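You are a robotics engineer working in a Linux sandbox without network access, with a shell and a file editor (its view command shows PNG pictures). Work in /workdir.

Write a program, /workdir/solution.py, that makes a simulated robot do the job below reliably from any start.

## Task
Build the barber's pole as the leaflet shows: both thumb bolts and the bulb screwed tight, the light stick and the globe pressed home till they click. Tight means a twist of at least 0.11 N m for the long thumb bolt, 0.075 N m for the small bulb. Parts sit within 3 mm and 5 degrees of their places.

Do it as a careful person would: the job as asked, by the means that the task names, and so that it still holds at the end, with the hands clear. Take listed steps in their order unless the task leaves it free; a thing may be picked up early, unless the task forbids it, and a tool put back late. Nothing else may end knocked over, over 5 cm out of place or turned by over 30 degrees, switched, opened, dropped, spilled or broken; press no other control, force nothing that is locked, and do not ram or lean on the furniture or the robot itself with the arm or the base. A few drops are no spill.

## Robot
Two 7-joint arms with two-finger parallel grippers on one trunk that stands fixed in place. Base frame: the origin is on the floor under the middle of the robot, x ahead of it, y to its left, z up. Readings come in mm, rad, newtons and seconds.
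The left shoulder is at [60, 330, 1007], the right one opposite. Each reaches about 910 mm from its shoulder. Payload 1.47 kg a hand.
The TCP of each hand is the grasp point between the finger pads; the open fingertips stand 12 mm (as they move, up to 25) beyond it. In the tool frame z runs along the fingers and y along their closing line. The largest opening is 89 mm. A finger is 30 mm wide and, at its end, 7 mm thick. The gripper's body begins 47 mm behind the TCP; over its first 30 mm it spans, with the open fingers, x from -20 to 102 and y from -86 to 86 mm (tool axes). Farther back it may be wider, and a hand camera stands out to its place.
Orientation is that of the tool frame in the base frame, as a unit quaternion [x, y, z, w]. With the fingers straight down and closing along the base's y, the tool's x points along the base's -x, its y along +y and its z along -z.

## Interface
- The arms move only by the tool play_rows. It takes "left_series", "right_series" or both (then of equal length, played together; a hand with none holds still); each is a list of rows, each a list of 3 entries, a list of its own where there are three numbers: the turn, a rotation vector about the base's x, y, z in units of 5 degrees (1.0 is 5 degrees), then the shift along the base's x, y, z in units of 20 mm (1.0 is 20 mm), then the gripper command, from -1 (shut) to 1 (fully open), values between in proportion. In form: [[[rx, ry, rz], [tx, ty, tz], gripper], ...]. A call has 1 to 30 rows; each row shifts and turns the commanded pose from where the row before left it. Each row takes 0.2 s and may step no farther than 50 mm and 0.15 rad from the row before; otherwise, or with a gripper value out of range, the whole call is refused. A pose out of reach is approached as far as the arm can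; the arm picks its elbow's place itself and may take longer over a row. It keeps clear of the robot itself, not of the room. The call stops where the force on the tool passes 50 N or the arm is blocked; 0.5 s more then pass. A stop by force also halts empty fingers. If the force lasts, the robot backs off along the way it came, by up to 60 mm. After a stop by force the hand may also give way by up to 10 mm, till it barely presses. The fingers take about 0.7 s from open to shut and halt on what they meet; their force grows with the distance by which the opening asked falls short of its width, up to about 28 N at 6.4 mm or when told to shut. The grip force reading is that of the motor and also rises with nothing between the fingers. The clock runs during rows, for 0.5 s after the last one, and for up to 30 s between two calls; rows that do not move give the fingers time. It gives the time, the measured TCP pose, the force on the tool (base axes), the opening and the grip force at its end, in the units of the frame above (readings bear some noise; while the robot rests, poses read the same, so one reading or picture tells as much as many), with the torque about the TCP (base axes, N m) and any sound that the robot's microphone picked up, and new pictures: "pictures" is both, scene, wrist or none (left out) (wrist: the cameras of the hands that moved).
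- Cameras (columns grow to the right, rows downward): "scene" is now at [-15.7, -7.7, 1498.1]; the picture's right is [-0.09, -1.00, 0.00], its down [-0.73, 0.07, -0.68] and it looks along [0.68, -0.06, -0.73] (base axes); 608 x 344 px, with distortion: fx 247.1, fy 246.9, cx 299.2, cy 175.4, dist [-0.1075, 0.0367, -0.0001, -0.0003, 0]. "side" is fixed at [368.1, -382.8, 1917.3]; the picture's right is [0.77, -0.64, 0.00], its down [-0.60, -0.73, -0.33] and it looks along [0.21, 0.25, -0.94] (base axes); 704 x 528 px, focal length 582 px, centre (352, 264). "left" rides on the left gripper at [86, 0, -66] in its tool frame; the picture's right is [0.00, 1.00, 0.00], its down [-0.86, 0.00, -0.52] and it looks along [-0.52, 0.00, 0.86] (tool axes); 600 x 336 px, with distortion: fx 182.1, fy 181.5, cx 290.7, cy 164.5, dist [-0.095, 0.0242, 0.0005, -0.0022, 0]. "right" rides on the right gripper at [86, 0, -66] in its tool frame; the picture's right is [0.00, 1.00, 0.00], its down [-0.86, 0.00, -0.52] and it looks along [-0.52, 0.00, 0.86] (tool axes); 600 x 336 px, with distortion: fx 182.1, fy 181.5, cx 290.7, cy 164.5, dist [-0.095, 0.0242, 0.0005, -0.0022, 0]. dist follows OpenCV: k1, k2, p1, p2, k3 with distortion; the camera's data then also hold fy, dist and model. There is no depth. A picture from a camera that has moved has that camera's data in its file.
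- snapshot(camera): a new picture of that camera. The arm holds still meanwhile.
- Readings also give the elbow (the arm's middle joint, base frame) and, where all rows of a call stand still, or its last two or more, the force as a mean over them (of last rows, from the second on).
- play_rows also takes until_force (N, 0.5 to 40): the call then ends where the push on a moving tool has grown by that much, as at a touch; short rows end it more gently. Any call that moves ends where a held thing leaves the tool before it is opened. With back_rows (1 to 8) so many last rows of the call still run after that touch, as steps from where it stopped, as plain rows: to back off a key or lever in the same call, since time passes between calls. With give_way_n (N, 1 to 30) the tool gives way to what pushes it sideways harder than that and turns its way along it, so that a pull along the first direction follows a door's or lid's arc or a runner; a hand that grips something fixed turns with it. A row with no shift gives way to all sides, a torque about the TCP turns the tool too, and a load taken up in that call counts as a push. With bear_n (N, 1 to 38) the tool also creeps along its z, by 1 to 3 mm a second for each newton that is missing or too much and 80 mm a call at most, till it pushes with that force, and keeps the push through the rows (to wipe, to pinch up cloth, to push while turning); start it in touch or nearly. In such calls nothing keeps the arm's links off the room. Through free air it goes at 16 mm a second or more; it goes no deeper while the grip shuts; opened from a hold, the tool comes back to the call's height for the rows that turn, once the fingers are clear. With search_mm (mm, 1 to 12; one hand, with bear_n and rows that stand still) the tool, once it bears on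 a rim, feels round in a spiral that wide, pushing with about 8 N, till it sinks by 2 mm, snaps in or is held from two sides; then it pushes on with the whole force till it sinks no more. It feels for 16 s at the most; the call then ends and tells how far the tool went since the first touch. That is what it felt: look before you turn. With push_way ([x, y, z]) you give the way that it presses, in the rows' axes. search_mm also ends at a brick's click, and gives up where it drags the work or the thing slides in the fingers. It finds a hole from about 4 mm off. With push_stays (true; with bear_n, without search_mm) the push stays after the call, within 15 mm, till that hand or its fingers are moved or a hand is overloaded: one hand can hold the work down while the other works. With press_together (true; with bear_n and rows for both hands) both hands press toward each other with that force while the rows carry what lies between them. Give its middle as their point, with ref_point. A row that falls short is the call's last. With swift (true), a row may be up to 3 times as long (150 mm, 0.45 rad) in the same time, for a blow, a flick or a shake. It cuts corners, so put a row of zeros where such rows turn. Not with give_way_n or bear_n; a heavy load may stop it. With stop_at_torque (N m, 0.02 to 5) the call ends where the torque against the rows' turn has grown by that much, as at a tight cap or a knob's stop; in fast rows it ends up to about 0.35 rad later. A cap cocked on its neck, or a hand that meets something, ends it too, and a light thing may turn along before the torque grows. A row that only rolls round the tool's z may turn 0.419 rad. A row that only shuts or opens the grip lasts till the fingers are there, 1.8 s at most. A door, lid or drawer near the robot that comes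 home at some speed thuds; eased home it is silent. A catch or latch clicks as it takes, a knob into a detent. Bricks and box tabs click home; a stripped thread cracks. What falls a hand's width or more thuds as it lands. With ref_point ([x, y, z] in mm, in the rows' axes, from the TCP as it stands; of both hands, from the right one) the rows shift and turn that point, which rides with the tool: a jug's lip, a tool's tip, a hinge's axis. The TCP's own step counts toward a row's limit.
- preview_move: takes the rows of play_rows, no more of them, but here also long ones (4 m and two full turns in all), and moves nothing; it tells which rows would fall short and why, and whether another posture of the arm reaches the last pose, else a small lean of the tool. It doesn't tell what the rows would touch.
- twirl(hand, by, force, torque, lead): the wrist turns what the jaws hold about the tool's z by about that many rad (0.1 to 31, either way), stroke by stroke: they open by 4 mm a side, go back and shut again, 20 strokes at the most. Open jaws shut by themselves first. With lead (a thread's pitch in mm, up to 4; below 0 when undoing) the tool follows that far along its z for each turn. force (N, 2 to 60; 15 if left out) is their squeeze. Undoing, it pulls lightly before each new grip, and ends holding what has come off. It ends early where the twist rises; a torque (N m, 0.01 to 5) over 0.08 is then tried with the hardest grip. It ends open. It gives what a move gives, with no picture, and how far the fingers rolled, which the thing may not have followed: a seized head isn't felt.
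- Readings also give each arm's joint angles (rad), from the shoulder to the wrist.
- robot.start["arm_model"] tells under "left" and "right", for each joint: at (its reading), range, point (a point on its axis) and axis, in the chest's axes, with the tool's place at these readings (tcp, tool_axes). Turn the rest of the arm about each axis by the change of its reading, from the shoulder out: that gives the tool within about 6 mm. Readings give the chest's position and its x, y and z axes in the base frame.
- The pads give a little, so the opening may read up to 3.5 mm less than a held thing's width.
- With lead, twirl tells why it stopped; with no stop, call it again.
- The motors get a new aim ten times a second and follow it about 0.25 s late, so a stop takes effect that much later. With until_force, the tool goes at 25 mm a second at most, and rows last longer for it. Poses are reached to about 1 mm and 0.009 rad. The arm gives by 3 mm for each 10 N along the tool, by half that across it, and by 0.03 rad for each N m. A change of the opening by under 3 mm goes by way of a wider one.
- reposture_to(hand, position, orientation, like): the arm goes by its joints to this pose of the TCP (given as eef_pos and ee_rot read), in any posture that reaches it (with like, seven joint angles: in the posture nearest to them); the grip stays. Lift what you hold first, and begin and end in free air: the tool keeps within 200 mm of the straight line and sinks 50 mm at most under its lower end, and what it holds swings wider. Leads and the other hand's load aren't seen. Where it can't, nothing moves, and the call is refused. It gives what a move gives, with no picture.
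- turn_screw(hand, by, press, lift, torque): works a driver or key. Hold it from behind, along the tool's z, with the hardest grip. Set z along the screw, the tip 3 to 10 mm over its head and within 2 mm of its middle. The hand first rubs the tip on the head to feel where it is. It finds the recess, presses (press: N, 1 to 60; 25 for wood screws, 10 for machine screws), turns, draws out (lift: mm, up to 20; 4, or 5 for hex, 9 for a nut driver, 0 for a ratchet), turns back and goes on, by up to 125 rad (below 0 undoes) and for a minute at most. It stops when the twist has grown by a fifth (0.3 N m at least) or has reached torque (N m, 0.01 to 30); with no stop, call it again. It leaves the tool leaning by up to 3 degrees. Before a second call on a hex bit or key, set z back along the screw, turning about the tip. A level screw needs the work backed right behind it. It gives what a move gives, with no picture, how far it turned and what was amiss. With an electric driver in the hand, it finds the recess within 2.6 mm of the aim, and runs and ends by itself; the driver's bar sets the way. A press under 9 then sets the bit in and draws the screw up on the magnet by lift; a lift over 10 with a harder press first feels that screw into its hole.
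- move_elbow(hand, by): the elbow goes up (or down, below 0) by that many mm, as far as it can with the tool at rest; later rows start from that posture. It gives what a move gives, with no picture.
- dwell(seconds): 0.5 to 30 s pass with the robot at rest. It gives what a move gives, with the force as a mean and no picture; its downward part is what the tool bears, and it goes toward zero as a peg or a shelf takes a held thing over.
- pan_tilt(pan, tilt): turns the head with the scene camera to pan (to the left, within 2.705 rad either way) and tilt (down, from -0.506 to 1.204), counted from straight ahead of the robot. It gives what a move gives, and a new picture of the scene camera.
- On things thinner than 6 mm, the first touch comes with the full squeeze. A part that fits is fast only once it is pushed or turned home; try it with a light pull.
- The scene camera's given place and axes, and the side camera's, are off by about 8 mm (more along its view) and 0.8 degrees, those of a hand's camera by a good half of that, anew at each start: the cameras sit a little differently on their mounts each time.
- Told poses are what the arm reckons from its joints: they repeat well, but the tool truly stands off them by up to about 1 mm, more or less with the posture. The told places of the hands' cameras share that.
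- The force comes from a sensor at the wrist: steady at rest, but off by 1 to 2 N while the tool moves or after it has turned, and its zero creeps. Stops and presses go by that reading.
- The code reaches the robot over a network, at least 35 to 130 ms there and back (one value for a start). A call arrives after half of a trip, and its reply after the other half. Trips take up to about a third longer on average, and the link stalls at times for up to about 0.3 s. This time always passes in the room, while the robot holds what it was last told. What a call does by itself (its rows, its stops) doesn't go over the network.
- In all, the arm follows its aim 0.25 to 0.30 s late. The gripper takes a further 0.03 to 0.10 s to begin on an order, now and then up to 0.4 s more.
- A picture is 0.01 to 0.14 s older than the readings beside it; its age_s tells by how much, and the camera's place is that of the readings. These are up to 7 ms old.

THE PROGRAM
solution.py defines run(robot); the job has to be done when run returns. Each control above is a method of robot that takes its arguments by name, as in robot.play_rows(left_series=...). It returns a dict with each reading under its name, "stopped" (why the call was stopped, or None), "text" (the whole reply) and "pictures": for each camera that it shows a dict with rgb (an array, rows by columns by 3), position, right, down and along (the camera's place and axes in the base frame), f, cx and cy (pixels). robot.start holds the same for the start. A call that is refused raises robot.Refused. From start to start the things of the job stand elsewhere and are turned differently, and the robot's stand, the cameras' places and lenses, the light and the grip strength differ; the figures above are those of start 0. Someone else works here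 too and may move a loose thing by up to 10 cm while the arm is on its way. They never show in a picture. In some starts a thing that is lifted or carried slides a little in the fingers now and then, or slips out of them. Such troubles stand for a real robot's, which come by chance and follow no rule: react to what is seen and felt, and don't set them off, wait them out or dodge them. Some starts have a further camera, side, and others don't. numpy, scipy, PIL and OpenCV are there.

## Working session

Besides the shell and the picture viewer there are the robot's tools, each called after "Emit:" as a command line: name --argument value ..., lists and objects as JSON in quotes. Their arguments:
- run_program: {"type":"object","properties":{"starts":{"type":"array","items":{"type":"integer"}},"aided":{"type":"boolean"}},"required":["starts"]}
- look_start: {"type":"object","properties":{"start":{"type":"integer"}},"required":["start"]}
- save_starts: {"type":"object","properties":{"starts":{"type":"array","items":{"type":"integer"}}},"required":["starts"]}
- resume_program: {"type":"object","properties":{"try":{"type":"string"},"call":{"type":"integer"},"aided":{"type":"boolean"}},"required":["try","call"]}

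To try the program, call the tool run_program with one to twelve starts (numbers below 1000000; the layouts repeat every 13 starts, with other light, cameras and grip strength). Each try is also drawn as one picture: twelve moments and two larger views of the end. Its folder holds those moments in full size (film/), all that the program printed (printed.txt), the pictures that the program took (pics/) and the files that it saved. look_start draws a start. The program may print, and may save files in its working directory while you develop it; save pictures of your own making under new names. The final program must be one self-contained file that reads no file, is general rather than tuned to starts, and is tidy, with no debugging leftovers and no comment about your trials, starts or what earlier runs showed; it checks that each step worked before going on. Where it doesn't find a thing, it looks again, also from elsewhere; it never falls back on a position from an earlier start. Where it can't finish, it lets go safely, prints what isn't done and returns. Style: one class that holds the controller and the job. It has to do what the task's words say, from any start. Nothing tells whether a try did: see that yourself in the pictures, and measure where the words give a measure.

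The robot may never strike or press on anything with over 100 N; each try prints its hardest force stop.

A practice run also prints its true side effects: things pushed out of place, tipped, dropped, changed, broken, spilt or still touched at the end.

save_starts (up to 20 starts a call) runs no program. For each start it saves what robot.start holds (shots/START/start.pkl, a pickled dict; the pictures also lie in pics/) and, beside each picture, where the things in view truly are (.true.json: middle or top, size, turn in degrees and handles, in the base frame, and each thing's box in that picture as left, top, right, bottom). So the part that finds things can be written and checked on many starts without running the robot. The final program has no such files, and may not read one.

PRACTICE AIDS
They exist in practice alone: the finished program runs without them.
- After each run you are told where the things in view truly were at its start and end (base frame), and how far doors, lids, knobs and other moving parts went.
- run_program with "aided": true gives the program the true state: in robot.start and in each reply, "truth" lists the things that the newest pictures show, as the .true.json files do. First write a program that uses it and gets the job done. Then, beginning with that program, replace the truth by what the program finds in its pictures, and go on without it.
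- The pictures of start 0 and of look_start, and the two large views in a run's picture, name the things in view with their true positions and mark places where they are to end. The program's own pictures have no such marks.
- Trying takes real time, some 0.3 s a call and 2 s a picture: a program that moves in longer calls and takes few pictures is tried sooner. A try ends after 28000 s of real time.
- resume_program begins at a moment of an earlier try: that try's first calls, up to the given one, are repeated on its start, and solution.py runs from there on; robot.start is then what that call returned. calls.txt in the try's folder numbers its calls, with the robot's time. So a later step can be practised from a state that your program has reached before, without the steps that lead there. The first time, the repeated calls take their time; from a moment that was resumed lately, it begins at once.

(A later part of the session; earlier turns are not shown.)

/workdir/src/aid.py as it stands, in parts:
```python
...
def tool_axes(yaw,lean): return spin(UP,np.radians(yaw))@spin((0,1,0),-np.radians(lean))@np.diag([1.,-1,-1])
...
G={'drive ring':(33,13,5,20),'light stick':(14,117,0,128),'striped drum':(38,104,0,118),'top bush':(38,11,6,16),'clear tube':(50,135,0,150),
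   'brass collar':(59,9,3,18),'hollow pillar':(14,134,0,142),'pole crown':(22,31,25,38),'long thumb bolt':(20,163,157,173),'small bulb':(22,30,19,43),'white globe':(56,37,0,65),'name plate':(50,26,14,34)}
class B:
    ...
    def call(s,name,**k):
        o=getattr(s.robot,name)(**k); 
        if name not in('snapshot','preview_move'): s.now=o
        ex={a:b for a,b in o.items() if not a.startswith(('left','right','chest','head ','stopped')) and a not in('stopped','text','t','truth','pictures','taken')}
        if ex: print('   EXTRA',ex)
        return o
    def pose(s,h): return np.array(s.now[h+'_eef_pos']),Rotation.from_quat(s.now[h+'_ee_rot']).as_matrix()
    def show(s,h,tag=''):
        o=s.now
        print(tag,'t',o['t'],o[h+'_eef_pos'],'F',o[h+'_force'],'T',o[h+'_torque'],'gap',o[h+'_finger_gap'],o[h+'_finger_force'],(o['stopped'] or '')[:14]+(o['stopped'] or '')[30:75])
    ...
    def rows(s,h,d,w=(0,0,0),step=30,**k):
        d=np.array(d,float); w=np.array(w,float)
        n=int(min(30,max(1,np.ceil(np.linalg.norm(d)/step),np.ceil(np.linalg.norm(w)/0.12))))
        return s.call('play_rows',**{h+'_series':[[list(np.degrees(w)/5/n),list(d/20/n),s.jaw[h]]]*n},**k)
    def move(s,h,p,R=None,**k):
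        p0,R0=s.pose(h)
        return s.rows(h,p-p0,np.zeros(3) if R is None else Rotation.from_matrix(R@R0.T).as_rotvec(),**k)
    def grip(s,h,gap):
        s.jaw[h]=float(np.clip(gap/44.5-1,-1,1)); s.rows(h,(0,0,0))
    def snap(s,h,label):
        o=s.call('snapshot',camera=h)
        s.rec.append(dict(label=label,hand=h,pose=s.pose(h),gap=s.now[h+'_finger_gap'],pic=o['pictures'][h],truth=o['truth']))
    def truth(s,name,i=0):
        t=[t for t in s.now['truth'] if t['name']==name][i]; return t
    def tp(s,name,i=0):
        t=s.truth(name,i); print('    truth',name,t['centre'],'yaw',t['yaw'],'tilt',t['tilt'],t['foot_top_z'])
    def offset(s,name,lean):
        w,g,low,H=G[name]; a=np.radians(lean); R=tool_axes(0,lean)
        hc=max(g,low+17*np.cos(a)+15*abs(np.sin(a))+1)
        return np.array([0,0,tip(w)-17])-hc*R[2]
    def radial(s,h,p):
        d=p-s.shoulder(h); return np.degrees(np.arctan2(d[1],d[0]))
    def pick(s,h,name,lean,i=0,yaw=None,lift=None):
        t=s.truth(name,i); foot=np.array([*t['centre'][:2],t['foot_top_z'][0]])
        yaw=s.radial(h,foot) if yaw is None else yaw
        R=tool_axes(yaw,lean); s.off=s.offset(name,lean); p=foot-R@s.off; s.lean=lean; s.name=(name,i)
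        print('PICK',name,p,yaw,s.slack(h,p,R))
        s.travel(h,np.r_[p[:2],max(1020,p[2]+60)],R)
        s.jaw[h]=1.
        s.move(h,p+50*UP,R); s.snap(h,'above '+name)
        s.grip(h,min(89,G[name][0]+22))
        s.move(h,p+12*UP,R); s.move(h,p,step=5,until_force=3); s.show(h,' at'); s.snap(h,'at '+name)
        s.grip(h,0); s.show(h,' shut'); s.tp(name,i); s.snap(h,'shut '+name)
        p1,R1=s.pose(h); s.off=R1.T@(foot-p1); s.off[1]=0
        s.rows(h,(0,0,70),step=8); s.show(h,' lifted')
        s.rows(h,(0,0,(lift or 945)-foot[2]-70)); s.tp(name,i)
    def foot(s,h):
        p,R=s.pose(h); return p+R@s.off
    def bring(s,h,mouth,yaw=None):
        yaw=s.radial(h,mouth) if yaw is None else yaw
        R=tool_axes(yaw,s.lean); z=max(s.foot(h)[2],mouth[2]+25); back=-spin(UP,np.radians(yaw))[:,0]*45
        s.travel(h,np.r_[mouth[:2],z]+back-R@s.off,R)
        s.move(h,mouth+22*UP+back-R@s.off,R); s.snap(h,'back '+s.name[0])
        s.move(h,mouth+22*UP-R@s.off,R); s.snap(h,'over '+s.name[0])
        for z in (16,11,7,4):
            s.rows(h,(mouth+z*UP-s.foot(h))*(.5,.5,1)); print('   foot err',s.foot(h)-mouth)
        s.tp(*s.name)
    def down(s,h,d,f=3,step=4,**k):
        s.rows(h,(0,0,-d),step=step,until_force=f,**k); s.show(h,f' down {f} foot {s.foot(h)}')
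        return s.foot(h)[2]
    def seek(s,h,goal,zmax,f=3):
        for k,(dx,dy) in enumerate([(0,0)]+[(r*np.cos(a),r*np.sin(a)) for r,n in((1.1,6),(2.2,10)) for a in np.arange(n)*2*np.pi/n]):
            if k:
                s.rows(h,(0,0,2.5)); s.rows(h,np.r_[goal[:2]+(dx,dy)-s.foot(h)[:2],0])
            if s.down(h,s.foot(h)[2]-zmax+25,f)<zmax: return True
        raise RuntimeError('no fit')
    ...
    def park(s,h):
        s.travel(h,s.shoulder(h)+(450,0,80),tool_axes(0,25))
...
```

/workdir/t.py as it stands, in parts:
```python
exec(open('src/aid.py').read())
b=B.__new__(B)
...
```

View /workdir/v/a.png

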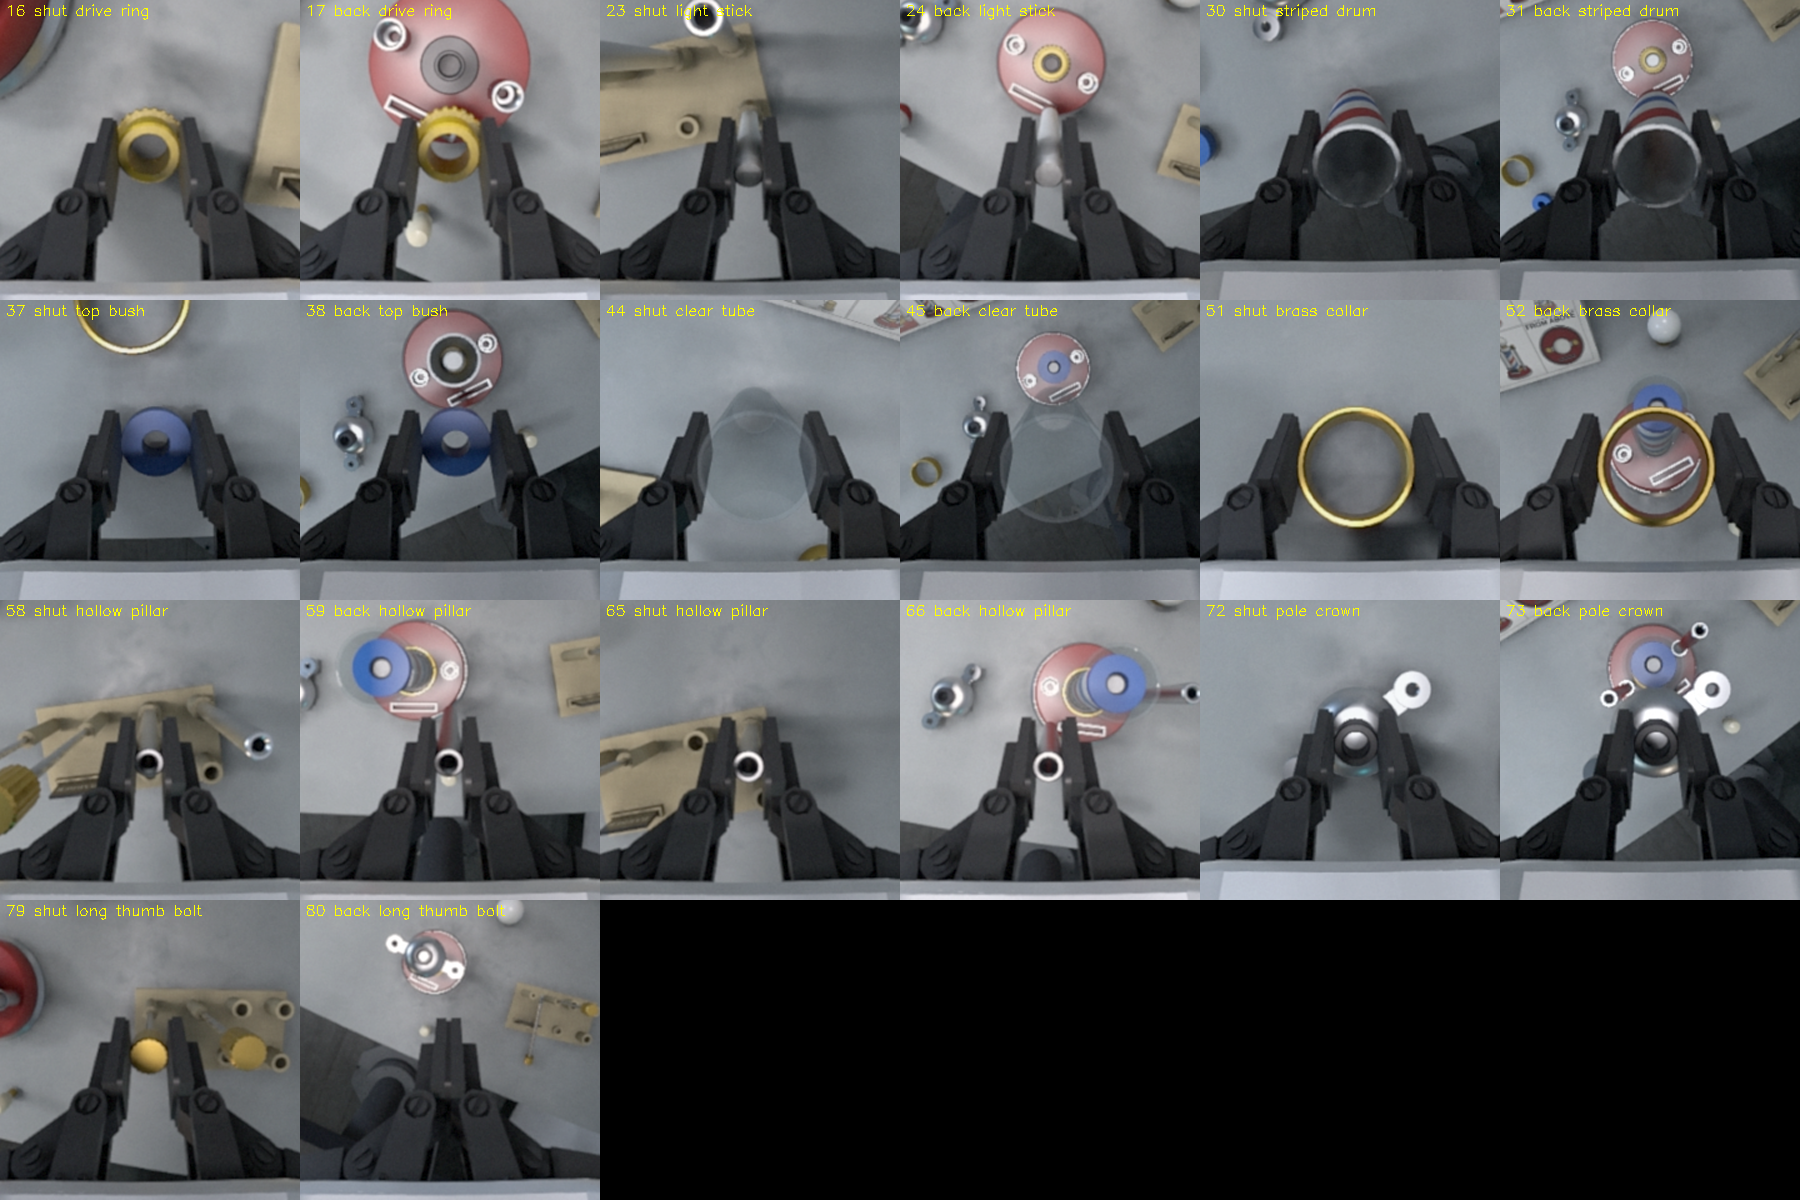

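```bash
cd /workdir; python3 - <<'E'
s=open('src/aid.py').read()
s=s.replace("; print('   foot err',s.foot(h)-mouth)","")
s=s.replace("s.rows(h,(0,0,(lift or 945)-foot[2]-70)); s.tp(name,i)","s.rows(h,(0,0,(lift or 945)-foot[2]-70)); s.show(h,' up'); s.tp(name,i); assert s.now[h+'_finger_gap']>G[name][0]-5")
s=s.replace("s.show(h,' lifted')","s.show(h,' lifted'); s.tp(name,i)")
open('src/aid.py','w').write(s)
E
cat > j3.py <<'E'
def screw(b,h,X,lean,name,i,n,tq,half=45):
    rad=b.radial(h,X); w=G[name][0]; b.lean=lean; b.name=(name,i); b.off=b.offset(name,lean); stops=0
    for k in range(n):
        t=b.truth(name,i); X=np.r_[X[:2],t['foot_top_z'][0]]
        R=tool_axes(rad+half,lean); b.move(h,X-R@b.off,R); b.grip(h,0); f0=b.now[h+'_force']; t0=b.now[h+'_torque'][2]
        p,R=b.pose(h); ref=np.r_[(b.foot(h)-p)[:2],0]
        b.rows(h,(0,0,-.8),(0,0,-np.radians(2*half)),ref_point=list(ref),stop_at_torque=tq)
        t=b.truth(name,i); c=b.truth('pole crown'); o=b.now
        print(k,o['t'],'F',f0,o[h+'_force'],'Tz',t0,o[h+'_torque'][2],'gap',o[h+'_finger_gap'],t['centre'],t['yaw'],t['tilt'],'crown',c['centre'],c['yaw'],'z',b.foot(h)[2].round(1),(o['stopped'] or '')[:90])
        if o['stopped']:
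            stops+=1; b.call('dwell',seconds=.5); b.show(h,'   dwell')
        b.grip(h,w+7)
        if stops==2: break
    b.rows(h,(0,0,50))
def job(b):
    C=np.array([700,10,0.]); L,R='left','right'; Y=np.array([0,45,0.]); n='long thumb bolt'
    b.rows(L,(0,0,30)); b.park(L)
    G[n]=(20,160,0,173)
    b.pick(R,n,27); b.bring(R,C-Y+936*UP); b.seek(R,C-Y,925); b.down(R,100,2.5)
    b.down(R,40,1.5); b.tp(n); b.snap(R,'in bolt'); b.grip(R,27); b.tp(n); b.rows(R,(0,0,20))
    G[n]=(20,163,160,173)
    screw(b,R,C-Y,25,n,0,24,0.13)
E
cat src/aid.py j3.py > solution.py
```

```text
(no output)
```

Emit:
resume_program --try "007_start5" --call 289 --aided true

```text
start 5: the program ran to its end; ended at 614 s after 126 calls; force stops 0; side effects: none; picture: runs/009_start5/film.png
truly, at the start (base frame, mm): drive ring middle [649.0, -129.0, 750.0], turned -35.0 degrees; striped drum middle [538.0, 166.0, 799.0], turned -66.0 degrees; top bush middle [554.0, 321.0, 748.0], turned -30.0 degrees; clear tube middle [807.0, 436.0, 815.0], turned 110.0 degrees; brass collar middle [632.0, 332.0, 749.0], turned 94.0 degrees; hollow pillar middle [739.0, -300.0, 820.0], turned -80.0 degrees; hollow pillar middle [749.0, -351.0, 820.0], turned -80.0 degrees; pole crown middle [670.0, 188.0, 759.0], turned 147.0 degrees; name plate middle [660.0, -229.0, 766.0], turned -80.0 degrees; light stick middle [686.0, -363.0, 813.0], turned -80.0 degrees; long thumb bolt middle [721.0, -198.0, 835.0], turned -80.0 degrees; long thumb bolt middle [730.0, -249.0, 835.0], turned -80.0 degrees; small bulb middle [559.0, -34.0, 761.0], turned -8.0 degrees; white globe middle [862.0, -90.0, 772.0], turned 129.0 degrees; pole base middle [700.0, 10.0, 769.0],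 turned -90.0 degrees
truly, at the end (base frame, mm): striped drum middle [683.0, -13.0, 847.0], turned -101.0 degrees; clear tube middle [683.0, -13.0, 851.0], turned 55.0 degrees; brass collar middle [684.0, -13.0, 785.0], turned 48.0 degrees; hollow pillar middle [669.0, -56.0, 855.0], turned -109.0 degrees; hollow pillar middle [701.0, 28.0, 855.0], turned -80.0 degrees; pole crown middle [681.0, -13.0, 939.0], turned 75.0 degrees; name plate middle [660.0, -229.0, 766.0], turned -80.0 degrees; long thumb bolt middle [669.0, -56.0, 866.0], turned -138.0 degrees; long thumb bolt middle [731.0, -248.0, 836.0], turned -79.0 degrees; small bulb middle [559.0, -34.0, 761.0], turned -8.0 degrees; white globe middle [862.0, -90.0, 772.0], turned 129.0 degrees; pole base middle [684.0, -14.0, 769.0], turned -110.0 degrees; pole parts stand middle [702.0, -280.0, 774.0], turned -80.0 degrees; pop screen middle [660.0, 546.0, 824.0], turned -90.0 degrees; pole leaflet middle [990.0, 225.0, 873.0], turned -98.0 degrees; square post middle [690.0, 604.0, 819.0], turned -90.0 degrees
2.7, 1.1, 1.8] Tz 0.02 0.02 gap 19.5 [699.0, -36.0, 867.0] -68.0 0 crown [700.0, 9.0, 939.0] 90.0 z 780.8 
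8 444.2 F [0.6, 0.1, -0.2] [-2.4, -4.6, 1.5] Tz 0.01 0.02 gap 19.5 [699.0, -36.0, 867.0] -158.0 0 crown [700.0, 9.0, 939.0] 90.0 z 780.6 
9 453.3 F [2.5, -0.5, 0.0] [1.1, -6.3, 3.1] Tz -0.02 0.02 gap 19.5 [698.0, -37.0, 867.0] 119.0 0 crown [699.0, 9.0, 939.0] 89.0 z 779.5 
10 462.5 F [4.6, -1.2, 0.1] [-0.5, -8.3, 4.2] Tz 0.02 0.05 gap 19.2 [693.0, -38.0, 868.0] 84.0 1 crown [692.0, 8.0, 940.0] 92.0 z 779.5 
11 473.5 F [3.2, 3.4, 1.2] [0.2, -5.7, 0.1] Tz -0.24 0.03 gap 19.2 [685.0, -38.0, 867.0] 39.0 0 crown [683.0, 7.0, 939.0] 94.0 z 781.1 stopped in row 14 (right hand): the torque grew by the amount asked; the commanded pose is
   dwell t 474.6 [694.6, -39.6, 971.1] F [0.0, -5.5, -0.1] T [-0.04, 0.04, 0.07] gap 19.2 27.5 
12 484.1 F [0.6, 5.7, 0.9] [0.1, -0.3, -0.1] Tz -0.05 0.0 gap 0.0 [684.0, -43.0, 867.0] 8.0 0 crown [683.0, 1.0, 939.0] 92.0 z 782.0 
13 493.1 F [2.3, 4.9, 1.8] [2.0, -0.9, 0.6] Tz -0.02 0.02 gap 0.0 [682.0, -47.0, 867.0] -37.0 0 crown [686.0, -3.0, 939.0] 86.0 z 776.0 
14 502.5 F [1.2, 4.1, 2.0] [4.4, -0.7, 1.7] Tz -0.03 0.09 gap 0.0 [681.0, -50.0, 866.0] -76.0 0 crown [685.0, -5.0, 939.0] 86.0 z 776.4 
15 511.7 F [0.2, -0.1, 0.0] [-4.1, -6.8, 4.5] Tz 0.01 0.06 gap 0.0 [679.0, -53.0, 867.0] -102.0 0 crown [687.0, -8.0, 939.0] 80.0 z 779.1 
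16 522.0 F [1.3, -2.2, 3.6] [-1.3, -9.0, 7.3] Tz 0.0 0.06 gap 0.0 [679.0, -54.0, 867.0] -100.0 1 crown [685.0, -8.0, 940.0] 82.0 z 779.4 
17 538.6 F [4.1, 5.1, 6.9] [-1.7, -10.8, 12.3] Tz -0.06 0.05 gap 0.0 [677.0, -51.0, 871.0] -115.0 2 crown [684.0, -3.0, 942.0] 81.0 z 781.1 
18 550.5 F [8.0, -5.0, 9.3] [0.9, -7.9, 5.3] Tz -0.07 0.03 gap 0.0 [676.0, -49.0, 872.0] -114.0 3 crown [682.0, 0.0, 942.0] 82.0 z 768.9 
19 561.7 F [6.8, -3.6, 5.7] [-2.0, -9.4, 11.2] Tz 0.04 0.06 gap 0.0 [673.0, -55.0, 868.0] -139.0 1 crown [682.0, -9.0, 940.0] 79.0 z 785.0 
20 573.4 F [7.5, -3.9, 7.0] [1.8, -10.1, 9.7] Tz -0.03 0.03 gap 0.0 [672.0, -53.0, 869.0] -138.0 1 crown [679.0, -6.0, 941.0] 81.0 z 777.6 
21 586.3 F [8.0, -4.5, 8.5] [2.0, -10.3, 10.6] Tz 0.0 0.0 gap 0.0 [670.0, -53.0, 869.0] -139.0 1 crown [677.0, -7.0, 941.0] 80.0 z 777.6 
22 599.1 F [8.5, -4.1, 8.4] [1.6, -10.1, 9.7] Tz 0.03 0.04 gap 0.0 [668.0, -54.0, 868.0] -137.0 1 crown [677.0, -8.0, 940.0] 79.0 z 777.9 
23 610.5 F [8.0, -3.7, 7.7] [1.4, -9.9, 9.7] Tz 0.01 0.02 gap 0.0 [668.0, -54.0, 868.0] -138.0 1 crown [676.0, -8.0, 940.0] 79.0 z 778.1
```

```bash
cd /workdir; head -24 runs/009*/printed.txt | cut -c1-170
```

```text
PICK long thumb bolt [ 717.44 -198.71  916.12] 11.29326218659038 116.54239959919259
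 at t 341.4 [718.3, -198.7, 916.3] F [-0.1, 0.1, 0.1] T [-0.01, -0.01, -0.01] gap 42.0 0.1 
 shut t 342.6 [718.2, -198.7, 916.1] F [0.0, 0.1, 0.1] T [-0.01, 0.0, -0.01] gap 19.5 27.9 
    truth long thumb bolt [721.0, -198.0, 835.0] yaw -80.0 tilt 0 [749.0, 922.0]
 lifted t 345.1 [717.9, -199.2, 986.3] F [0.1, 0.3, -0.8] T [-0.03, -0.01, -0.03] gap 19.5 28.0 
    truth long thumb bolt [721.0, -198.0, 906.0] yaw -80.0 tilt 0 [819.0, 992.0]
 up t 346.6 [717.9, -199.0, 1110.7] F [0.2, 0.1, -1.1] T [0.0, -0.01, -0.02] gap 19.5 27.7 
    truth long thumb bolt [721.0, -198.0, 1030.0] yaw -80.0 tilt 0 [944.0, 1117.0]
    truth long thumb bolt [700.0, -35.0, 1026.0] yaw -66.0 tilt 1 [940.0, 1113.0]
 down 3 foot [700.56 -35.21 899.62] t 355.4 [696.9, -36.6, 1066.7] F [-0.1, 0.0, -0.7] T [0.01, 0.01, -0.01] gap 19.5 28.1 
 down 2.5 foot [700.56 -35.31 799.52] t 361.0 [696.9, -36.7, 966.6] F [0.0, 0.0, -0.7] T [-0.01, 0.0, 0.0] gap 19.5 28.1 
 down 1.5 foot [700.46 -35.51 796.42] t 362.2 [696.8, -36.9, 963.5] F [-0.1, -0.2, 0.2] T [0.0, -0.01, 0.01] gap 19.5 28.3 stopped in row the force on the tool changed by
    truth long thumb bolt [700.0, -36.0, 883.0] yaw -66.0 tilt 0 [796.0, 970.0]
    truth long thumb bolt [700.0, -35.0, 869.0] yaw -68.0 tilt 0 [783.0, 956.0]
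0 370.8 F [0.2, 1.4, 0.0] [-1.6, 3.3, 0.1] Tz 0.01 0.05 gap 19.5 [700.0, -35.0, 869.0] -157.0 0 crown [701.0, 10.0, 939.0] 90.0 z 783.4 
1 379.5 F [1.0, 0.4, 0.2] [1.4, -0.1, 3.4] Tz 0.01 0.03 gap 19.5 [700.0, -35.0, 869.0] 113.0 0 crown [701.0, 10.0, 939.0] 90.0 z 782.6 
2 389.1 F [-0.8, -2.7, -0.1] [0.2, 1.8, 2.3] Tz -0.01 0.01 gap 19.5 [699.0, -36.0, 869.0] 23.0 0 crown [700.0, 9.0, 939.0] 89.0 z 781.4 
3 398.6 F [-2.4, 0.9, 0.5] [-1.8, -2.2, 1.9] Tz 0.0 0.02 gap 19.5 [699.0, -36.0, 868.0] -67.0 0 crown [700.0, 9.0, 939.0] 89.0 z 781.4 
4 407.4 F [-0.1, 0.1, 0.2] [-1.3, -2.3, 2.2] Tz 0.02 0.01 gap 19.5 [699.0, -36.0, 868.0] -157.0 0 crown [700.0, 9.0, 939.0] 90.0 z 781.9 
5 416.2 F [1.7, 0.1, 0.3] [0.0, -0.4, 4.0] Tz 0.03 0.0 gap 19.5 [699.0, -36.0, 868.0] 113.0 0 crown [700.0, 9.0, 939.0] 90.0 z 782.1 
6 425.1 F [1.6, -0.1, -0.1] [-1.7, -3.3, 1.1] Tz 0.01 0.01 gap 19.5 [699.0, -36.0, 868.0] 22.0 0 crown [700.0, 9.0, 939.0] 89.0 z 781.6 
7 435.4 F [-0.6, 1.4, 0.1] [2.7, 1.1, 1.8] Tz 0.02 0.02 gap 19.5 [699.0, -36.0, 867.0] -68.0 0 crown [700.0, 9.0, 939.0] 90.0 z 780.8 
8 444.2 F [0.6, 0.1, -0.2] [-2.4, -4.6, 1.5] Tz 0.01 0.02 gap 19.5 [699.0, -36.0, 867.0] -158.0 0 crown [700.0, 9.0, 939.0] 90.0 z 780.6 
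9 453.3 F [2.5, -0.5, 0.0] [1.1, -6.3, 3.1] Tz -0.02 0.02 gap 19.5 [698.0, -37.0, 867.0] 119.0 0 crown [699.0, 9.0, 939.0] 89.0 z 779.5 
```

```bash
cd /workdir; cat > j3.py <<'E'
import time
T0=time.time()
def ref(b,h): return list(np.r_[(b.foot(h)-b.pose(h)[0])[:2],0])
def yaw(b,h): R=b.pose(h)[1]; return np.degrees(np.arctan2(R[0,1],-R[1,1]))
def state(b,h,name,i,tag):
    t=b.truth(name,i); c=b.truth('brass collar'); o=b.now
    print(tag,f"w{time.time()-T0:.0f} t",o['t'],'F',o[h+'_force'],'Tz',o[h+'_torque'][2],'gap',o[h+'_finger_gap'],t['centre'],t['yaw'],'col',c['centre'][:2],c['yaw'],'foot',b.foot(h).round(1),'yaw',yaw(b,h).round(1),'up',(b.pose(h)[1][2]-tool_axes(0,b.lean)[2])*57.3,(o['stopped'] or '')[:17])
def screw(b,h,X,lean,name,i,n,tq,top,half=50):
    rad=b.radial(h,X); w=G[name][0]; b.lean=lean; b.name=(name,i); b.off=b.offset(name,lean)
    t=b.truth(name,i); X=np.r_[X[:2],t['foot_top_z'][0]]
    R=tool_axes(rad+half,lean); b.move(h,X-R@b.off,R); b.rows(h,(X-b.foot(h))*.6)
    for k in range(n):
        b.grip(h,0); assert b.now[h+'_finger_gap']>w-4
        kw=dict(give_way_n=1) if k%4<2 else dict(give_way_n=1,bear_n=1.5,push_way=[0,0,-1])
        b.rows(h,(0,0,0),(0,0,np.radians(rad-half-yaw(b,h))),ref_point=ref(b,h),stop_at_torque=tq,**kw); state(b,h,name,i,k)
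        if b.now['stopped']:
            if yaw(b,h)<rad-half+25:
                b.grip(h,w+7); b.rows(h,(0,0,0),(0,0,.8),ref_point=ref(b,h)); b.grip(h,0)
            for j in range(12):
                b.rows(h,(0,0,0),(0,0,-np.radians(3)),ref_point=ref(b,h),give_way_n=1); state(b,h,name,i,'   inc')
                if b.now[h+'_torque'][2]>top: break
            done=b.now[h+'_torque'][2]>top*.6
        else: done=False
        b.grip(h,w+7)
        if done: state(b,h,name,i,'   open'); break
        R=tool_axes(rad+half,lean); b.move(h,b.foot(h)-R@b.off,R)
    b.rows(h,(0,0,50)); b.tp(name,i); b.snap(h,'after '+name)
def job(b):
    C=np.array([700,10,0.]); L,R='left','right'; Y=np.array([0,45,0.]); n='long thumb bolt'
    b.rows(L,(0,0,30)); b.park(L)
    G[n]=(20,160,0,173)
    b.pick(R,n,27); b.bring(R,C-Y+936*UP); b.seek(R,C-Y,925); b.down(R,100,2.5)
    b.grip(R,27); b.tp(n); b.rows(R,(0,0,20))
    G[n]=(20,163,160,173)
    screw(b,R,C-Y,25,n,0,20,0.1,0.3)
E
cat src/aid.py j3.py > solution.py
```

```text
(no output)
```

Emit:
resume_program --try "007_start5" --call 289 --aided true

```text
start 5: the program ran to its end; ended at 569 s after 165 calls; force stops 0; side effects: none; picture: runs/010_start5/film.png
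truly, at the start (base frame, mm): drive ring middle [649.0, -129.0, 750.0], turned -35.0 degrees; striped drum middle [538.0, 166.0, 799.0], turned -66.0 degrees; top bush middle [554.0, 321.0, 748.0], turned -30.0 degrees; clear tube middle [807.0, 436.0, 815.0], turned 110.0 degrees; brass collar middle [632.0, 332.0, 749.0], turned 94.0 degrees; hollow pillar middle [739.0, -300.0, 820.0], turned -80.0 degrees; hollow pillar middle [749.0, -351.0, 820.0], turned -80.0 degrees; pole crown middle [670.0, 188.0, 759.0], turned 147.0 degrees; name plate middle [660.0, -229.0, 766.0], turned -80.0 degrees; light stick middle [686.0, -363.0, 813.0], turned -80.0 degrees; long thumb bolt middle [721.0, -198.0, 835.0], turned -80.0 degrees; long thumb bolt middle [730.0, -249.0, 835.0], turned -80.0 degrees; small bulb middle [559.0, -34.0, 761.0], turned -8.0 degrees; white globe middle [862.0, -90.0, 772.0], turned 129.0 degrees; pole base middle [700.0, 10.0, 769.0], turned -90.0 degrees
truly, at the end (base frame, mm): striped drum middle [702.0, 3.0, 847.0], turned -74.0 degrees; clear tube middle [702.0, 3.0, 851.0], turned 79.0 degrees; brass collar middle [701.0, 4.0, 785.0], turned 72.0 degrees; hollow pillar middle [704.0, -42.0, 855.0], turned -80.0 degrees; hollow pillar middle [700.0, 48.0, 855.0], turned -67.0 degrees; pole crown middle [704.0, 4.0, 939.0], turned 91.0 degrees; name plate middle [660.0, -229.0, 766.0], turned -80.0 degrees; long thumb bolt middle [704.0, -42.0, 865.0], turned -104.0 degrees; long thumb bolt middle [731.0, -248.0, 836.0], turned -79.0 degrees; small bulb middle [559.0, -34.0, 761.0], turned -8.0 degrees; white globe middle [862.0, -90.0, 772.0], turned 129.0 degrees; pole base middle [701.0, 3.0, 769.0], turned -87.0 degrees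; pole parts stand middle [702.0, -280.0, 774.0], turned -80.0 degrees; pop screen middle [660.0, 546.0, 824.0], turned -90.0 degrees; square post middle [690.0, 604.0, 819.0], turned -90.0 degrees; pole leaflet middle [990.0, 225.0, 873.0], turned -98.0 degrees
 [2.9, 0.2, -0.2] Tz 0.09 gap 19.5 [704.0, -41.0, 865.0] -103.0 col [701.0, 4.0] 72.0 foot [712.2 -35.6 783.1] yaw 38.6 up [0.22 0.27 0.1 ] 
18 w323 t 556.8 F [-1.4, -0.1, 1.2] Tz -0.14 gap 19.2 [705.0, -41.0, 865.0] -103.0 col [702.0, 4.0] 73.0 foot [709.9 -33.3 783. ] yaw 62.4 up [0.48 0.22 0.23] stopped in row 3 
   inc w325 t 557.6 F [1.0, 0.3, 0.5] Tz 0.2 gap 19.2 [705.0, -41.0, 865.0] -103.0 col [702.0, 4.0] 73.0 foot [710.2 -33.6 782.9] yaw 60.2 up [0.45 0.24 0.21] 
   inc w326 t 558.4 F [-0.1, -2.2, 0.2] Tz 0.28 gap 19.5 [705.0, -41.0, 865.0] -103.0 col [702.0, 4.0] 73.0 foot [710.3 -34.1 782.9] yaw 57.3 up [0.39 0.2  0.18] 
   inc w328 t 559.2 F [2.4, 0.2, -0.1] Tz 0.2 gap 19.5 [705.0, -41.0, 865.0] -103.0 col [702.0, 4.0] 73.0 foot [710.9 -34.3 782.9] yaw 54.4 up [0.35 0.18 0.16] 
   inc w329 t 560.0 F [1.0, -2.3, 0.4] Tz 0.24 gap 19.5 [704.0, -41.0, 865.0] -104.0 col [701.0, 4.0] 72.0 foot [710.9 -34.4 782.9] yaw 51.2 up [0.38 0.14 0.18] 
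   inc w331 t 560.8 F [2.6, -0.2, 0.2] Tz 0.17 gap 20.0 [704.0, -41.0, 865.0] -104.0 col [701.0, 4.0] 72.0 foot [711.9 -34.5 782.9] yaw 48.2 up [0.41 0.26 0.2 ] 
   inc w333 t 561.7 F [2.5, -0.4, 0.1] Tz 0.1 gap 19.5 [704.0, -41.0, 865.0] -104.0 col [701.0, 4.0] 72.0 foot [713.  -34.3 782.8] yaw 45.0 up [0.55 0.36 0.26] 
   inc w334 t 562.5 F [2.7, -0.6, 0.0] Tz 0.08 gap 19.5 [704.0, -42.0, 865.0] -104.0 col [701.0, 4.0] 72.0 foot [714.1 -35.  782.8] yaw 41.9 up [0.59 0.56 0.28] 
   inc w336 t 563.3 F [1.9, -1.9, 0.0] Tz 0.1 gap 19.5 [704.0, -42.0, 865.0] -104.0 col [701.0, 4.0] 72.0 foot [713.8 -35.8 783.1] yaw 39.1 up [0.32 0.42 0.15] 
   inc w338 t 564.1 F [3.0, -1.1, 0.3] Tz 0.12 gap 19.2 [704.0, -42.0, 865.0] -104.0 col [701.0, 4.0] 72.0 foot [714.9 -35.2 783.2] yaw 36.0 up [0.59 0.33 0.28] 
   inc w340 t 565.0 F [3.7, -1.8, 0.2] Tz 0.17 gap 19.2 [704.0, -42.0, 865.0] -104.0 col [701.0, 4.0] 72.0 foot [715.6 -35.5 782.9] yaw 32.9 up [0.61 0.36 0.29] 
   inc w341 t 565.8 F [3.5, -1.5, 0.2] Tz 0.13 gap 19.2 [704.0, -42.0, 865.0] -104.0 col [701.0, 4.0] 72.0 foot [715.6 -36.1 782.9] yaw 30.1 up [0.44 0.4  0.21] 
   inc w343 t 566.6 F [1.2, -2.6, 0.8] Tz 0.23 gap 19.2 [704.0, -42.0, 865.0] -104.0 col [701.0, 4.0] 72.0 foot [716.2 -36.8 782.9] yaw 27.3 up [0.52 0.51 0.25] 
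   open w344 t 567.6 F [0.0, 0.0, 0.1] Tz 0.0 gap 27.2 [704.0, -42.0, 865.0] -104.0 col [701.0, 4.0] 72.0 foot [715.8 -35.7 783. ] yaw 26.8 up [0.47 0.51 0.23] 
    truth long thumb bolt [704.0, -42.0, 865.0] yaw -104.0 tilt 0 [779.0, 952.0]
```

```bash
cd /workdir; sed -n '11,$p' runs/010*/printed.txt | head -n -14| cut -c1-190
```

```text
 down 2.5 foot [700.24 -35.51 799.9 ] t 361.2 [696.5, -36.9, 967.4] F [-0.7, -0.4, -0.9] T [-0.03, -0.01, -0.02] gap 19.5 28.5 
    truth long thumb bolt [700.0, -35.0, 869.0] yaw -80.0 tilt 0 [783.0, 956.0]
0 w45 t 370.6 F [-0.9, 0.3, 0.0] Tz 0.02 gap 20.0 [700.0, -36.0, 869.0] 180.0 col [700.0, 10.0] 69.0 foot [700.  -35.4 782.3] yaw -25.2 up [-0.13  0.01 -0.06] 
1 w60 t 380.3 F [1.7, -0.1, 0.1] Tz 0.03 gap 19.2 [700.0, -36.0, 869.0] 80.0 col [700.0, 9.0] 68.0 foot [699.9 -34.1 783.4] yaw -25.2 up [-0.03 -0.5  -0.01] 
2 w73 t 389.5 F [-1.0, 1.7, 2.4] Tz 0.02 gap 20.0 [699.0, -36.0, 869.0] -21.0 col [700.0, 9.0] 68.0 foot [701.1 -35.9 783.3] yaw -25.4 up [-0.09 -0.28 -0.04] 
3 w86 t 398.6 F [-0.6, 1.0, 1.0] Tz 0.03 gap 19.5 [699.0, -36.0, 868.0] -124.0 col [700.0, 9.0] 68.0 foot [700.3 -34.3 782.5] yaw -25.5 up [-0.24 -0.64 -0.11] 
4 w99 t 407.9 F [-0.8, -0.4, -0.2] Tz 0.02 gap 19.5 [700.0, -37.0, 868.0] 136.0 col [700.0, 9.0] 68.0 foot [701.2 -36.5 782. ] yaw -25.4 up [-0.16 -0.15 -0.08] 
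5 w112 t 417.0 F [-1.1, 1.4, 0.0] Tz 0.04 gap 20.0 [700.0, -37.0, 868.0] 36.0 col [700.0, 9.0] 69.0 foot [700.3 -35.5 781.8] yaw -25.1 up [ 0.   -0.37  0.  ] 
6 w126 t 426.4 F [-3.8, -1.1, 0.9] Tz 0.01 gap 19.5 [700.0, -37.0, 867.0] -66.0 col [700.0, 9.0] 69.0 foot [701.5 -37.3 781.9] yaw -25.3 up [-0.14 -0.02 -0.06] 
7 w140 t 435.7 F [-1.0, 0.3, 1.0] Tz 0.0 gap 19.5 [701.0, -37.0, 867.0] -164.0 col [700.0, 8.0] 69.0 foot [702.  -36.5 780.9] yaw -25.5 up [-0.29 -0.26 -0.13] 
8 w155 t 444.8 F [-0.6, 0.1, 0.0] Tz 0.04 gap 20.0 [701.0, -38.0, 867.0] 96.0 col [700.0, 8.0] 69.0 foot [703.6 -36.9 780.6] yaw -25.5 up [ 0.1  -0.47  0.05] 
9 w171 t 453.9 F [-1.4, -0.8, 0.2] Tz -0.02 gap 19.5 [701.0, -38.0, 867.0] -8.0 col [700.0, 7.0] 70.0 foot [704.1 -38.5 781. ] yaw -25.4 up [-0.02 -0.07 -0.01] 
10 w184 t 463.1 F [2.3, 2.6, 0.5] Tz 0.04 gap 19.5 [702.0, -38.0, 866.0] -108.0 col [700.0, 7.0] 70.0 foot [703.6 -35.4 781.5] yaw -25.9 up [ 0.1  -1.06  0.06] 
11 w199 t 472.4 F [-1.3, -0.7, 0.8] Tz -0.02 gap 20.0 [702.0, -38.0, 866.0] 151.0 col [701.0, 7.0] 70.0 foot [703.9 -39.4 781.8] yaw -25.5 up [-0.32  0.12 -0.15] 
12 w213 t 481.8 F [1.9, -0.6, 0.1] Tz -0.01 gap 19.2 [703.0, -39.0, 866.0] 49.0 col [701.0, 6.0] 71.0 foot [705.5 -37.6 782. ] yaw -25.6 up [ 0.39 -0.69  0.19] 
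13 w226 t 490.9 F [-1.5, -0.8, 0.2] Tz -0.02 gap 20.0 [703.0, -39.0, 866.0] -51.0 col [701.0, 6.0] 71.0 foot [705.7 -39.4 782. ] yaw -25.4 up [-0.16 -0.15 -0.08] 
14 w234 t 498.1 F [-1.2, 1.0, 1.8] Tz -0.08 gap 19.5 [703.0, -39.0, 865.0] -87.0 col [701.0, 6.0] 71.0 foot [705.8 -37.5 782.6] yaw 46.0 up [0.29 0.07 0.14] stopped in row 6 
   inc w235 t 498.9 F [0.4, 0.5, 0.6] Tz 0.14 gap 19.5 [703.0, -39.0, 865.0] -89.0 col [701.0, 6.0] 71.0 foot [706.  -37.6 782.6] yaw 43.7 up [0.32 0.08 0.15] 
   inc w237 t 499.9 F [0.4, -0.2, 0.3] Tz 0.24 gap 19.5 [703.0, -39.0, 865.0] -92.0 col [701.0, 6.0] 71.0 foot [705.7 -37.7 782.6] yaw 40.9 up [0.24 0.05 0.11] 
   inc w238 t 500.7 F [0.5, -0.1, 0.1] Tz 0.26 gap 19.5 [703.0, -39.0, 865.0] -94.0 col [701.0, 6.0] 71.0 foot [706.8 -37.7 782.6] yaw 37.9 up [0.43 0.2  0.2 ] 
   inc w240 t 501.5 F [1.1, 0.1, 0.2] Tz 0.23 gap 19.5 [703.0, -39.0, 865.0] -95.0 col [701.0, 6.0] 71.0 foot [707.  -37.7 782.6] yaw 35.0 up [0.46 0.18 0.22] 
   inc w241 t 502.3 F [-0.3, -2.0, 0.2] Tz 0.23 gap 19.5 [703.0, -39.0, 865.0] -96.0 col [701.0, 6.0] 71.0 foot [706.3 -38.  782.5] yaw 31.6 up [0.35 0.22 0.16] 
   inc w243 t 503.1 F [0.1, -1.3, 0.0] Tz 0.22 gap 20.0 [703.0, -39.0, 865.0] -97.0 col [701.0, 6.0] 71.0 foot [706.7 -38.7 782.5] yaw 28.7 up [0.37 0.44 0.18] 
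   inc w244 t 503.8 F [0.9, -0.8, 0.1] Tz 0.21 gap 20.0 [703.0, -39.0, 865.0] -97.0 col [701.0, 6.0] 71.0 foot [706.1 -39.2 782.5] yaw 25.8 up [0.13 0.44 0.06] 
   inc w246 t 504.6 F [2.8, -0.4, 0.0] Tz 0.22 gap 20.0 [703.0, -39.0, 865.0] -97.0 col [701.0, 6.0] 71.0 foot [707.2 -38.5 782.6] yaw 22.9 up [0.46 0.33 0.22] 
   inc w247 t 505.4 F [0.9, -2.0, 0.4] Tz 0.14 gap 20.0 [703.0, -39.0, 865.0] -97.0 col [701.0, 6.0] 71.0 foot [707.6 -39.1 782.6] yaw 19.8 up [0.43 0.48 0.21] 
   inc w248 t 506.2 F [3.3, -1.1, 0.0] Tz 0.15 gap 20.0 [703.0, -39.0, 865.0] -97.0 col [701.0, 6.0] 71.0 foot [707.1 -39.5 782.5] yaw 16.8 up [0.35 0.48 0.17] 
   inc w250 t 507.0 F [-0.1, -1.8, 0.2] Tz 0.1 gap 19.5 [703.0, -39.0, 865.0] -98.0 col [701.0, 6.0] 71.0 foot [707.3 -39.9 782.6] yaw 13.6 up [0.38 0.61 0.18] 
   inc w251 t 507.8 F [-0.3, -1.5, -0.2] Tz 0.07 gap 19.5 [703.0, -39.0, 865.0] -98.0 col [701.0, 6.0] 71.0 foot [707.4 -38.6 782.6] yaw 10.4 up [0.47 0.13 0.22] 
15 w257 t 513.4 F [-1.5, 1.1, 1.0] Tz -0.15 gap 19.2 [704.0, -40.0, 865.0] -97.0 col [702.0, 5.0] 72.0 foot [704.7 -37.8 782.9] yaw 68.3 up [-0.15 -0.18 -0.07] stopped in row 3 
   inc w259 t 514.1 F [-0.2, 0.2, 0.0] Tz 0.21 gap 19.5 [704.0, -40.0, 865.0] -97.0 col [702.0, 5.0] 72.0 foot [704.8 -37.7 782.9] yaw 66.1 up [-0.07 -0.19 -0.03] 
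   inc w260 t 514.9 F [0.9, -0.1, 0.1] Tz 0.24 gap 19.5 [704.0, -40.0, 865.0] -97.0 col [702.0, 5.0] 72.0 foot [705.2 -37.5 782.9] yaw 63.0 up [-0.01 -0.13 -0.  ] 
   inc w262 t 515.7 F [0.5, -0.1, 0.2] Tz 0.25 gap 19.5 [704.0, -40.0, 865.0] -99.0 col [702.0, 5.0] 72.0 foot [705.9 -37.5 782.9] yaw 60.3 up [0.1  0.01 0.05] 
   inc w263 t 516.6 F [1.1, -0.2, 0.4] Tz 0.26 gap 19.5 [704.0, -40.0, 865.0] -100.0 col [702.0, 5.0] 72.0 foot [705.5 -37.6 782.9] yaw 57.0 up [-0.07 -0.13 -0.03] 
   inc w265 t 517.4 F [1.2, 0.3, -0.1] Tz 0.19 gap 20.0 [704.0, -40.0, 865.0] -101.0 col [702.0, 5.0] 72.0 foot [705.8 -37.4 782.9] yaw 54.1 up [-0.05 -0.1  -0.02] 
   inc w266 t 518.2 F [0.4, -0.7, 0.3] Tz 0.22 gap 20.0 [704.0, -40.0, 865.0] -101.0 col [702.0, 5.0] 72.0 foot [706.  -37.6 782.9] yaw 51.3 up [ 0.01 -0.05  0.01] 
   inc w267 t 519.0 F [1.8, 0.3, 0.1] Tz 0.21 gap 20.0 [704.0, -40.0, 865.0] -101.0 col [702.0, 5.0] 72.0 foot [706.5 -37.3 782.9] yaw 48.2 up [ 0.08 -0.06  0.04] 
   inc w269 t 519.7 F [1.2, -0.6, -0.1] Tz 0.17 gap 20.0 [704.0, -40.0, 865.0] -102.0 col [702.0, 5.0] 72.0 foot [706.3 -37.7 782.9] yaw 44.8 up [ 0.   -0.06  0.  ] 
   inc w270 t 520.7 F [1.8, 0.1, 0.1] Tz 0.14 gap 20.0 [704.0, -40.0, 865.0] -102.0 col [702.0, 5.0] 72.0 foot [706.8 -37.5 782.9] yaw 42.0 up [ 0.02 -0.04  0.01] 
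   inc w272 t 521.6 F [0.8, -0.4, 0.2] Tz 0.08 gap 19.5 [704.0, -40.0, 865.0] -102.0 col [702.0, 5.0] 72.0 foot [705.7 -38.1 782.9] yaw 38.6 up [-0.31 -0.17 -0.14] 
   inc w273 t 522.4 F [0.8, -0.6, 0.4] Tz 0.12 gap 19.5 [704.0, -40.0, 865.0] -102.0 col [702.0, 5.0] 72.0 foot [705.9 -38.1 782.9] yaw 35.8 up [-0.29 -0.16 -0.13] 
   inc w275 t 523.2 F [1.0, -0.3, -0.1] Tz 0.17 gap 19.2 [704.0, -40.0, 865.0] -102.0 col [702.0, 5.0] 72.0 foot [706.5 -38.3 782.9] yaw 32.8 up [-0.17 -0.03 -0.08] 
16 w279 t 528.2 F [-0.4, 1.0, 0.2] Tz -0.17 gap 20.0 [704.0, -40.0, 865.0] -101.0 col [702.0, 5.0] 72.0 foot [704.7 -37.1 782.7] yaw 73.4 up [-0.02 -0.26 -0.01] stopped in row 2 
   inc w280 t 529.0 F [0.4, 0.0, -0.1] Tz 0.08 gap 19.5 [704.0, -40.0, 865.0] -101.0 col [702.0, 5.0] 72.0 foot [704.8 -37.2 782.7] yaw 71.2 up [ 0.04 -0.26  0.02] 
   inc w282 t 529.8 F [1.5, 0.6, -0.1] Tz 0.07 gap 19.5 [704.0, -40.0, 865.0] -101.0 col [702.0, 5.0] 72.0 foot [705.1 -36.9 782.7] yaw 67.9 up [ 0.07 -0.24  0.04] 
   inc w283 t 530.5 F [0.8, 0.3, 0.0] Tz 0.13 gap 19.2 [704.0, -40.0, 865.0] -101.0 col [702.0, 5.0] 72.0 foot [705.5 -37.3 782.8] yaw 65.3 up [ 0.06 -0.14  0.03] 
   inc w284 t 531.3 F [1.9, 0.2, 0.1] Tz 0.19 gap 19.2 [704.0, -40.0, 865.0] -101.0 col [702.0, 5.0] 72.0 foot [705.6 -36.9 782.8] yaw 62.5 up [ 0.09 -0.18  0.04] 
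   inc w286 t 532.2 F [3.0, 0.5, -0.1] Tz 0.24 gap 19.5 [704.0, -40.0, 865.0] -101.0 col [702.0, 5.0] 72.0 foot [705.7 -36.8 782.8] yaw 59.2 up [ 0.09 -0.22  0.04] 
   inc w287 t 533.0 F [1.5, 0.2, 0.2] Tz 0.18 gap 19.5 [704.0, -40.0, 865.0] -102.0 col [702.0, 5.0] 72.0 foot [706.5 -36.7 782.8] yaw 56.4 up [ 0.21 -0.11  0.1 ] 
   inc w289 t 533.8 F [1.7, 0.3, 0.1] Tz 0.22 gap 20.0 [704.0, -40.0, 865.0] -102.0 col [702.0, 5.0] 72.0 foot [707.  -36.5 782.8] yaw 53.5 up [ 0.25 -0.07  0.12] 
   inc w290 t 534.6 F [0.8, -0.7, 0.2] Tz 0.26 gap 20.0 [704.0, -40.0, 865.0] -102.0 col [702.0, 5.0] 72.0 foot [706.8 -36.9 782.8] yaw 50.5 up [ 0.19 -0.12  0.09] 
   inc w291 t 535.4 F [1.9, 0.1, 0.0] Tz 0.21 gap 20.0 [704.0, -40.0, 865.0] -102.0 col [702.0, 5.0] 72.0 foot [707.3 -36.7 782.8] yaw 47.5 up [ 0.26 -0.1   0.12] 
   inc w293 t 536.1 F [1.7, 0.1, 0.0] Tz 0.19 gap 20.0 [704.0, -40.0, 865.0] -103.0 col [702.0, 5.0] 72.0 foot [707.4 -36.9 782.7] yaw 44.2 up [ 0.21 -0.1   0.1 ] 
   inc w294 t 536.9 F [2.4, 0.0, 0.1] Tz 0.16 gap 20.0 [704.0, -40.0, 865.0] -103.0 col [702.0, 5.0] 72.0 foot [707.6 -36.4 782.9] yaw 41.1 up [ 0.21 -0.17  0.1 ] 
   inc w295 t 537.7 F [1.7, 0.1, 0.3] Tz 0.12 gap 19.5 [704.0, -40.0, 865.0] -103.0 col [702.0, 5.0] 72.0 foot [707.8 -36.1 782.9] yaw 38.2 up [ 0.26 -0.29  0.12] 
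17 w300 t 542.3 F [-1.2, 0.9, 0.0] Tz -0.19 gap 20.0 [704.0, -40.0, 865.0] -102.0 col [702.0, 5.0] 72.0 foot [705.4 -35.6 782.8] yaw 74.0 up [-0.04 -0.3  -0.02] stopped in row 2 
   inc w301 t 543.1 F [0.8, 1.1, 0.0] Tz 0.12 gap 20.0 [704.0, -40.0, 865.0] -102.0 col [702.0, 5.0] 72.0 foot [706.1 -35.1 782.8] yaw 71.8 up [ 0.1  -0.22  0.05] 
   inc w303 t 543.9 F [3.6, 1.6, 0.0] Tz 0.07 gap 19.5 [704.0, -40.0, 865.0] -102.0 col [702.0, 5.0] 72.0 foot [706.7 -35.7 782.8] yaw 68.4 up [ 0.01 -0.03  0.  ] 
   inc w304 t 544.7 F [1.2, 0.6, 0.1] Tz 0.11 gap 19.5 [704.0, -40.0, 865.0] -102.0 col [702.0, 5.0] 72.0 foot [707.2 -35.7 782.8] yaw 65.9 up [0.05 0.   0.02] 
   inc w306 t 545.5 F [2.4, 0.4, 0.1] Tz 0.15 gap 19.2 [704.0, -40.0, 865.0] -102.0 col [702.0, 5.0] 72.0 foot [708.  -35.2 782.8] yaw 62.7 up [0.22 0.1  0.1 ] 
   inc w307 t 546.2 F [0.5, -1.2, 0.6] Tz 0.24 gap 19.5 [704.0, -40.0, 865.0] -102.0 col [702.0, 5.0] 72.0 foot [707.  -35.6 782.8] yaw 59.9 up [ 0.   -0.13  0.  ] 
   inc w308 t 547.0 F [3.7, -0.7, -0.1] Tz 0.25 gap 19.5 [704.0, -41.0, 865.0] -103.0 col [701.0, 5.0] 72.0 foot [708.3 -35.7 782.8] yaw 56.9 up [0.11 0.2  0.05] 
   inc w310 t 547.8 F [2.4, -0.2, 0.1] Tz 0.24 gap 19.5 [704.0, -41.0, 865.0] -103.0 col [701.0, 5.0] 72.0 foot [708.6 -35.5 782.8] yaw 54.1 up [0.1  0.11 0.05] 
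   inc w311 t 548.6 F [2.6, -0.1, 0.1] Tz 0.23 gap 20.0 [704.0, -41.0, 865.0] -103.0 col [701.0, 5.0] 72.0 foot [708.9 -35.7 782.8] yaw 50.9 up [-0.01  0.13 -0.  ] 
   inc w313 t 549.4 F [2.5, 0.1, 0.0] Tz 0.2 gap 20.0 [704.0, -41.0, 865.0] -103.0 col [701.0, 5.0] 72.0 foot [710.  -35.6 782.8] yaw 47.8 up [0.13 0.29 0.06] 
   inc w314 t 550.2 F [2.9, 0.3, -0.1] Tz 0.07 gap 20.0 [704.0, -41.0, 865.0] -103.0 col [701.0, 4.0] 72.0 foot [710.2 -35.5 782.8] yaw 44.7 up [0.07 0.06 0.03] 
   inc w316 t 551.1 F [4.1, 0.1, 0.1] Tz 0.16 gap 19.5 [704.0, -41.0, 865.0] -103.0 col [701.0, 4.0] 72.0 foot [710.8 -35.7 782.8] yaw 41.6 up [0.02 0.12 0.01] 
   inc w317 t 551.9 F [2.9, 0.2, -0.2] Tz 0.09 gap 19.5 [704.0, -41.0, 865.0] -103.0 col [701.0, 4.0] 72.0 foot [712.2 -35.6 783.1] yaw 38.6 up [0.22 0.27 0.1 ] 
18 w323 t 556.8 F [-1.4, -0.1, 1.2] Tz -0.14 gap 19.2 [705.0, -41.0, 865.0] -103.0 col [702.0, 4.0] 73.0 foot [709.9 -33.3 783. ] yaw 62.4 up [0.48 0.22 0.23] stopped in row 3 
```

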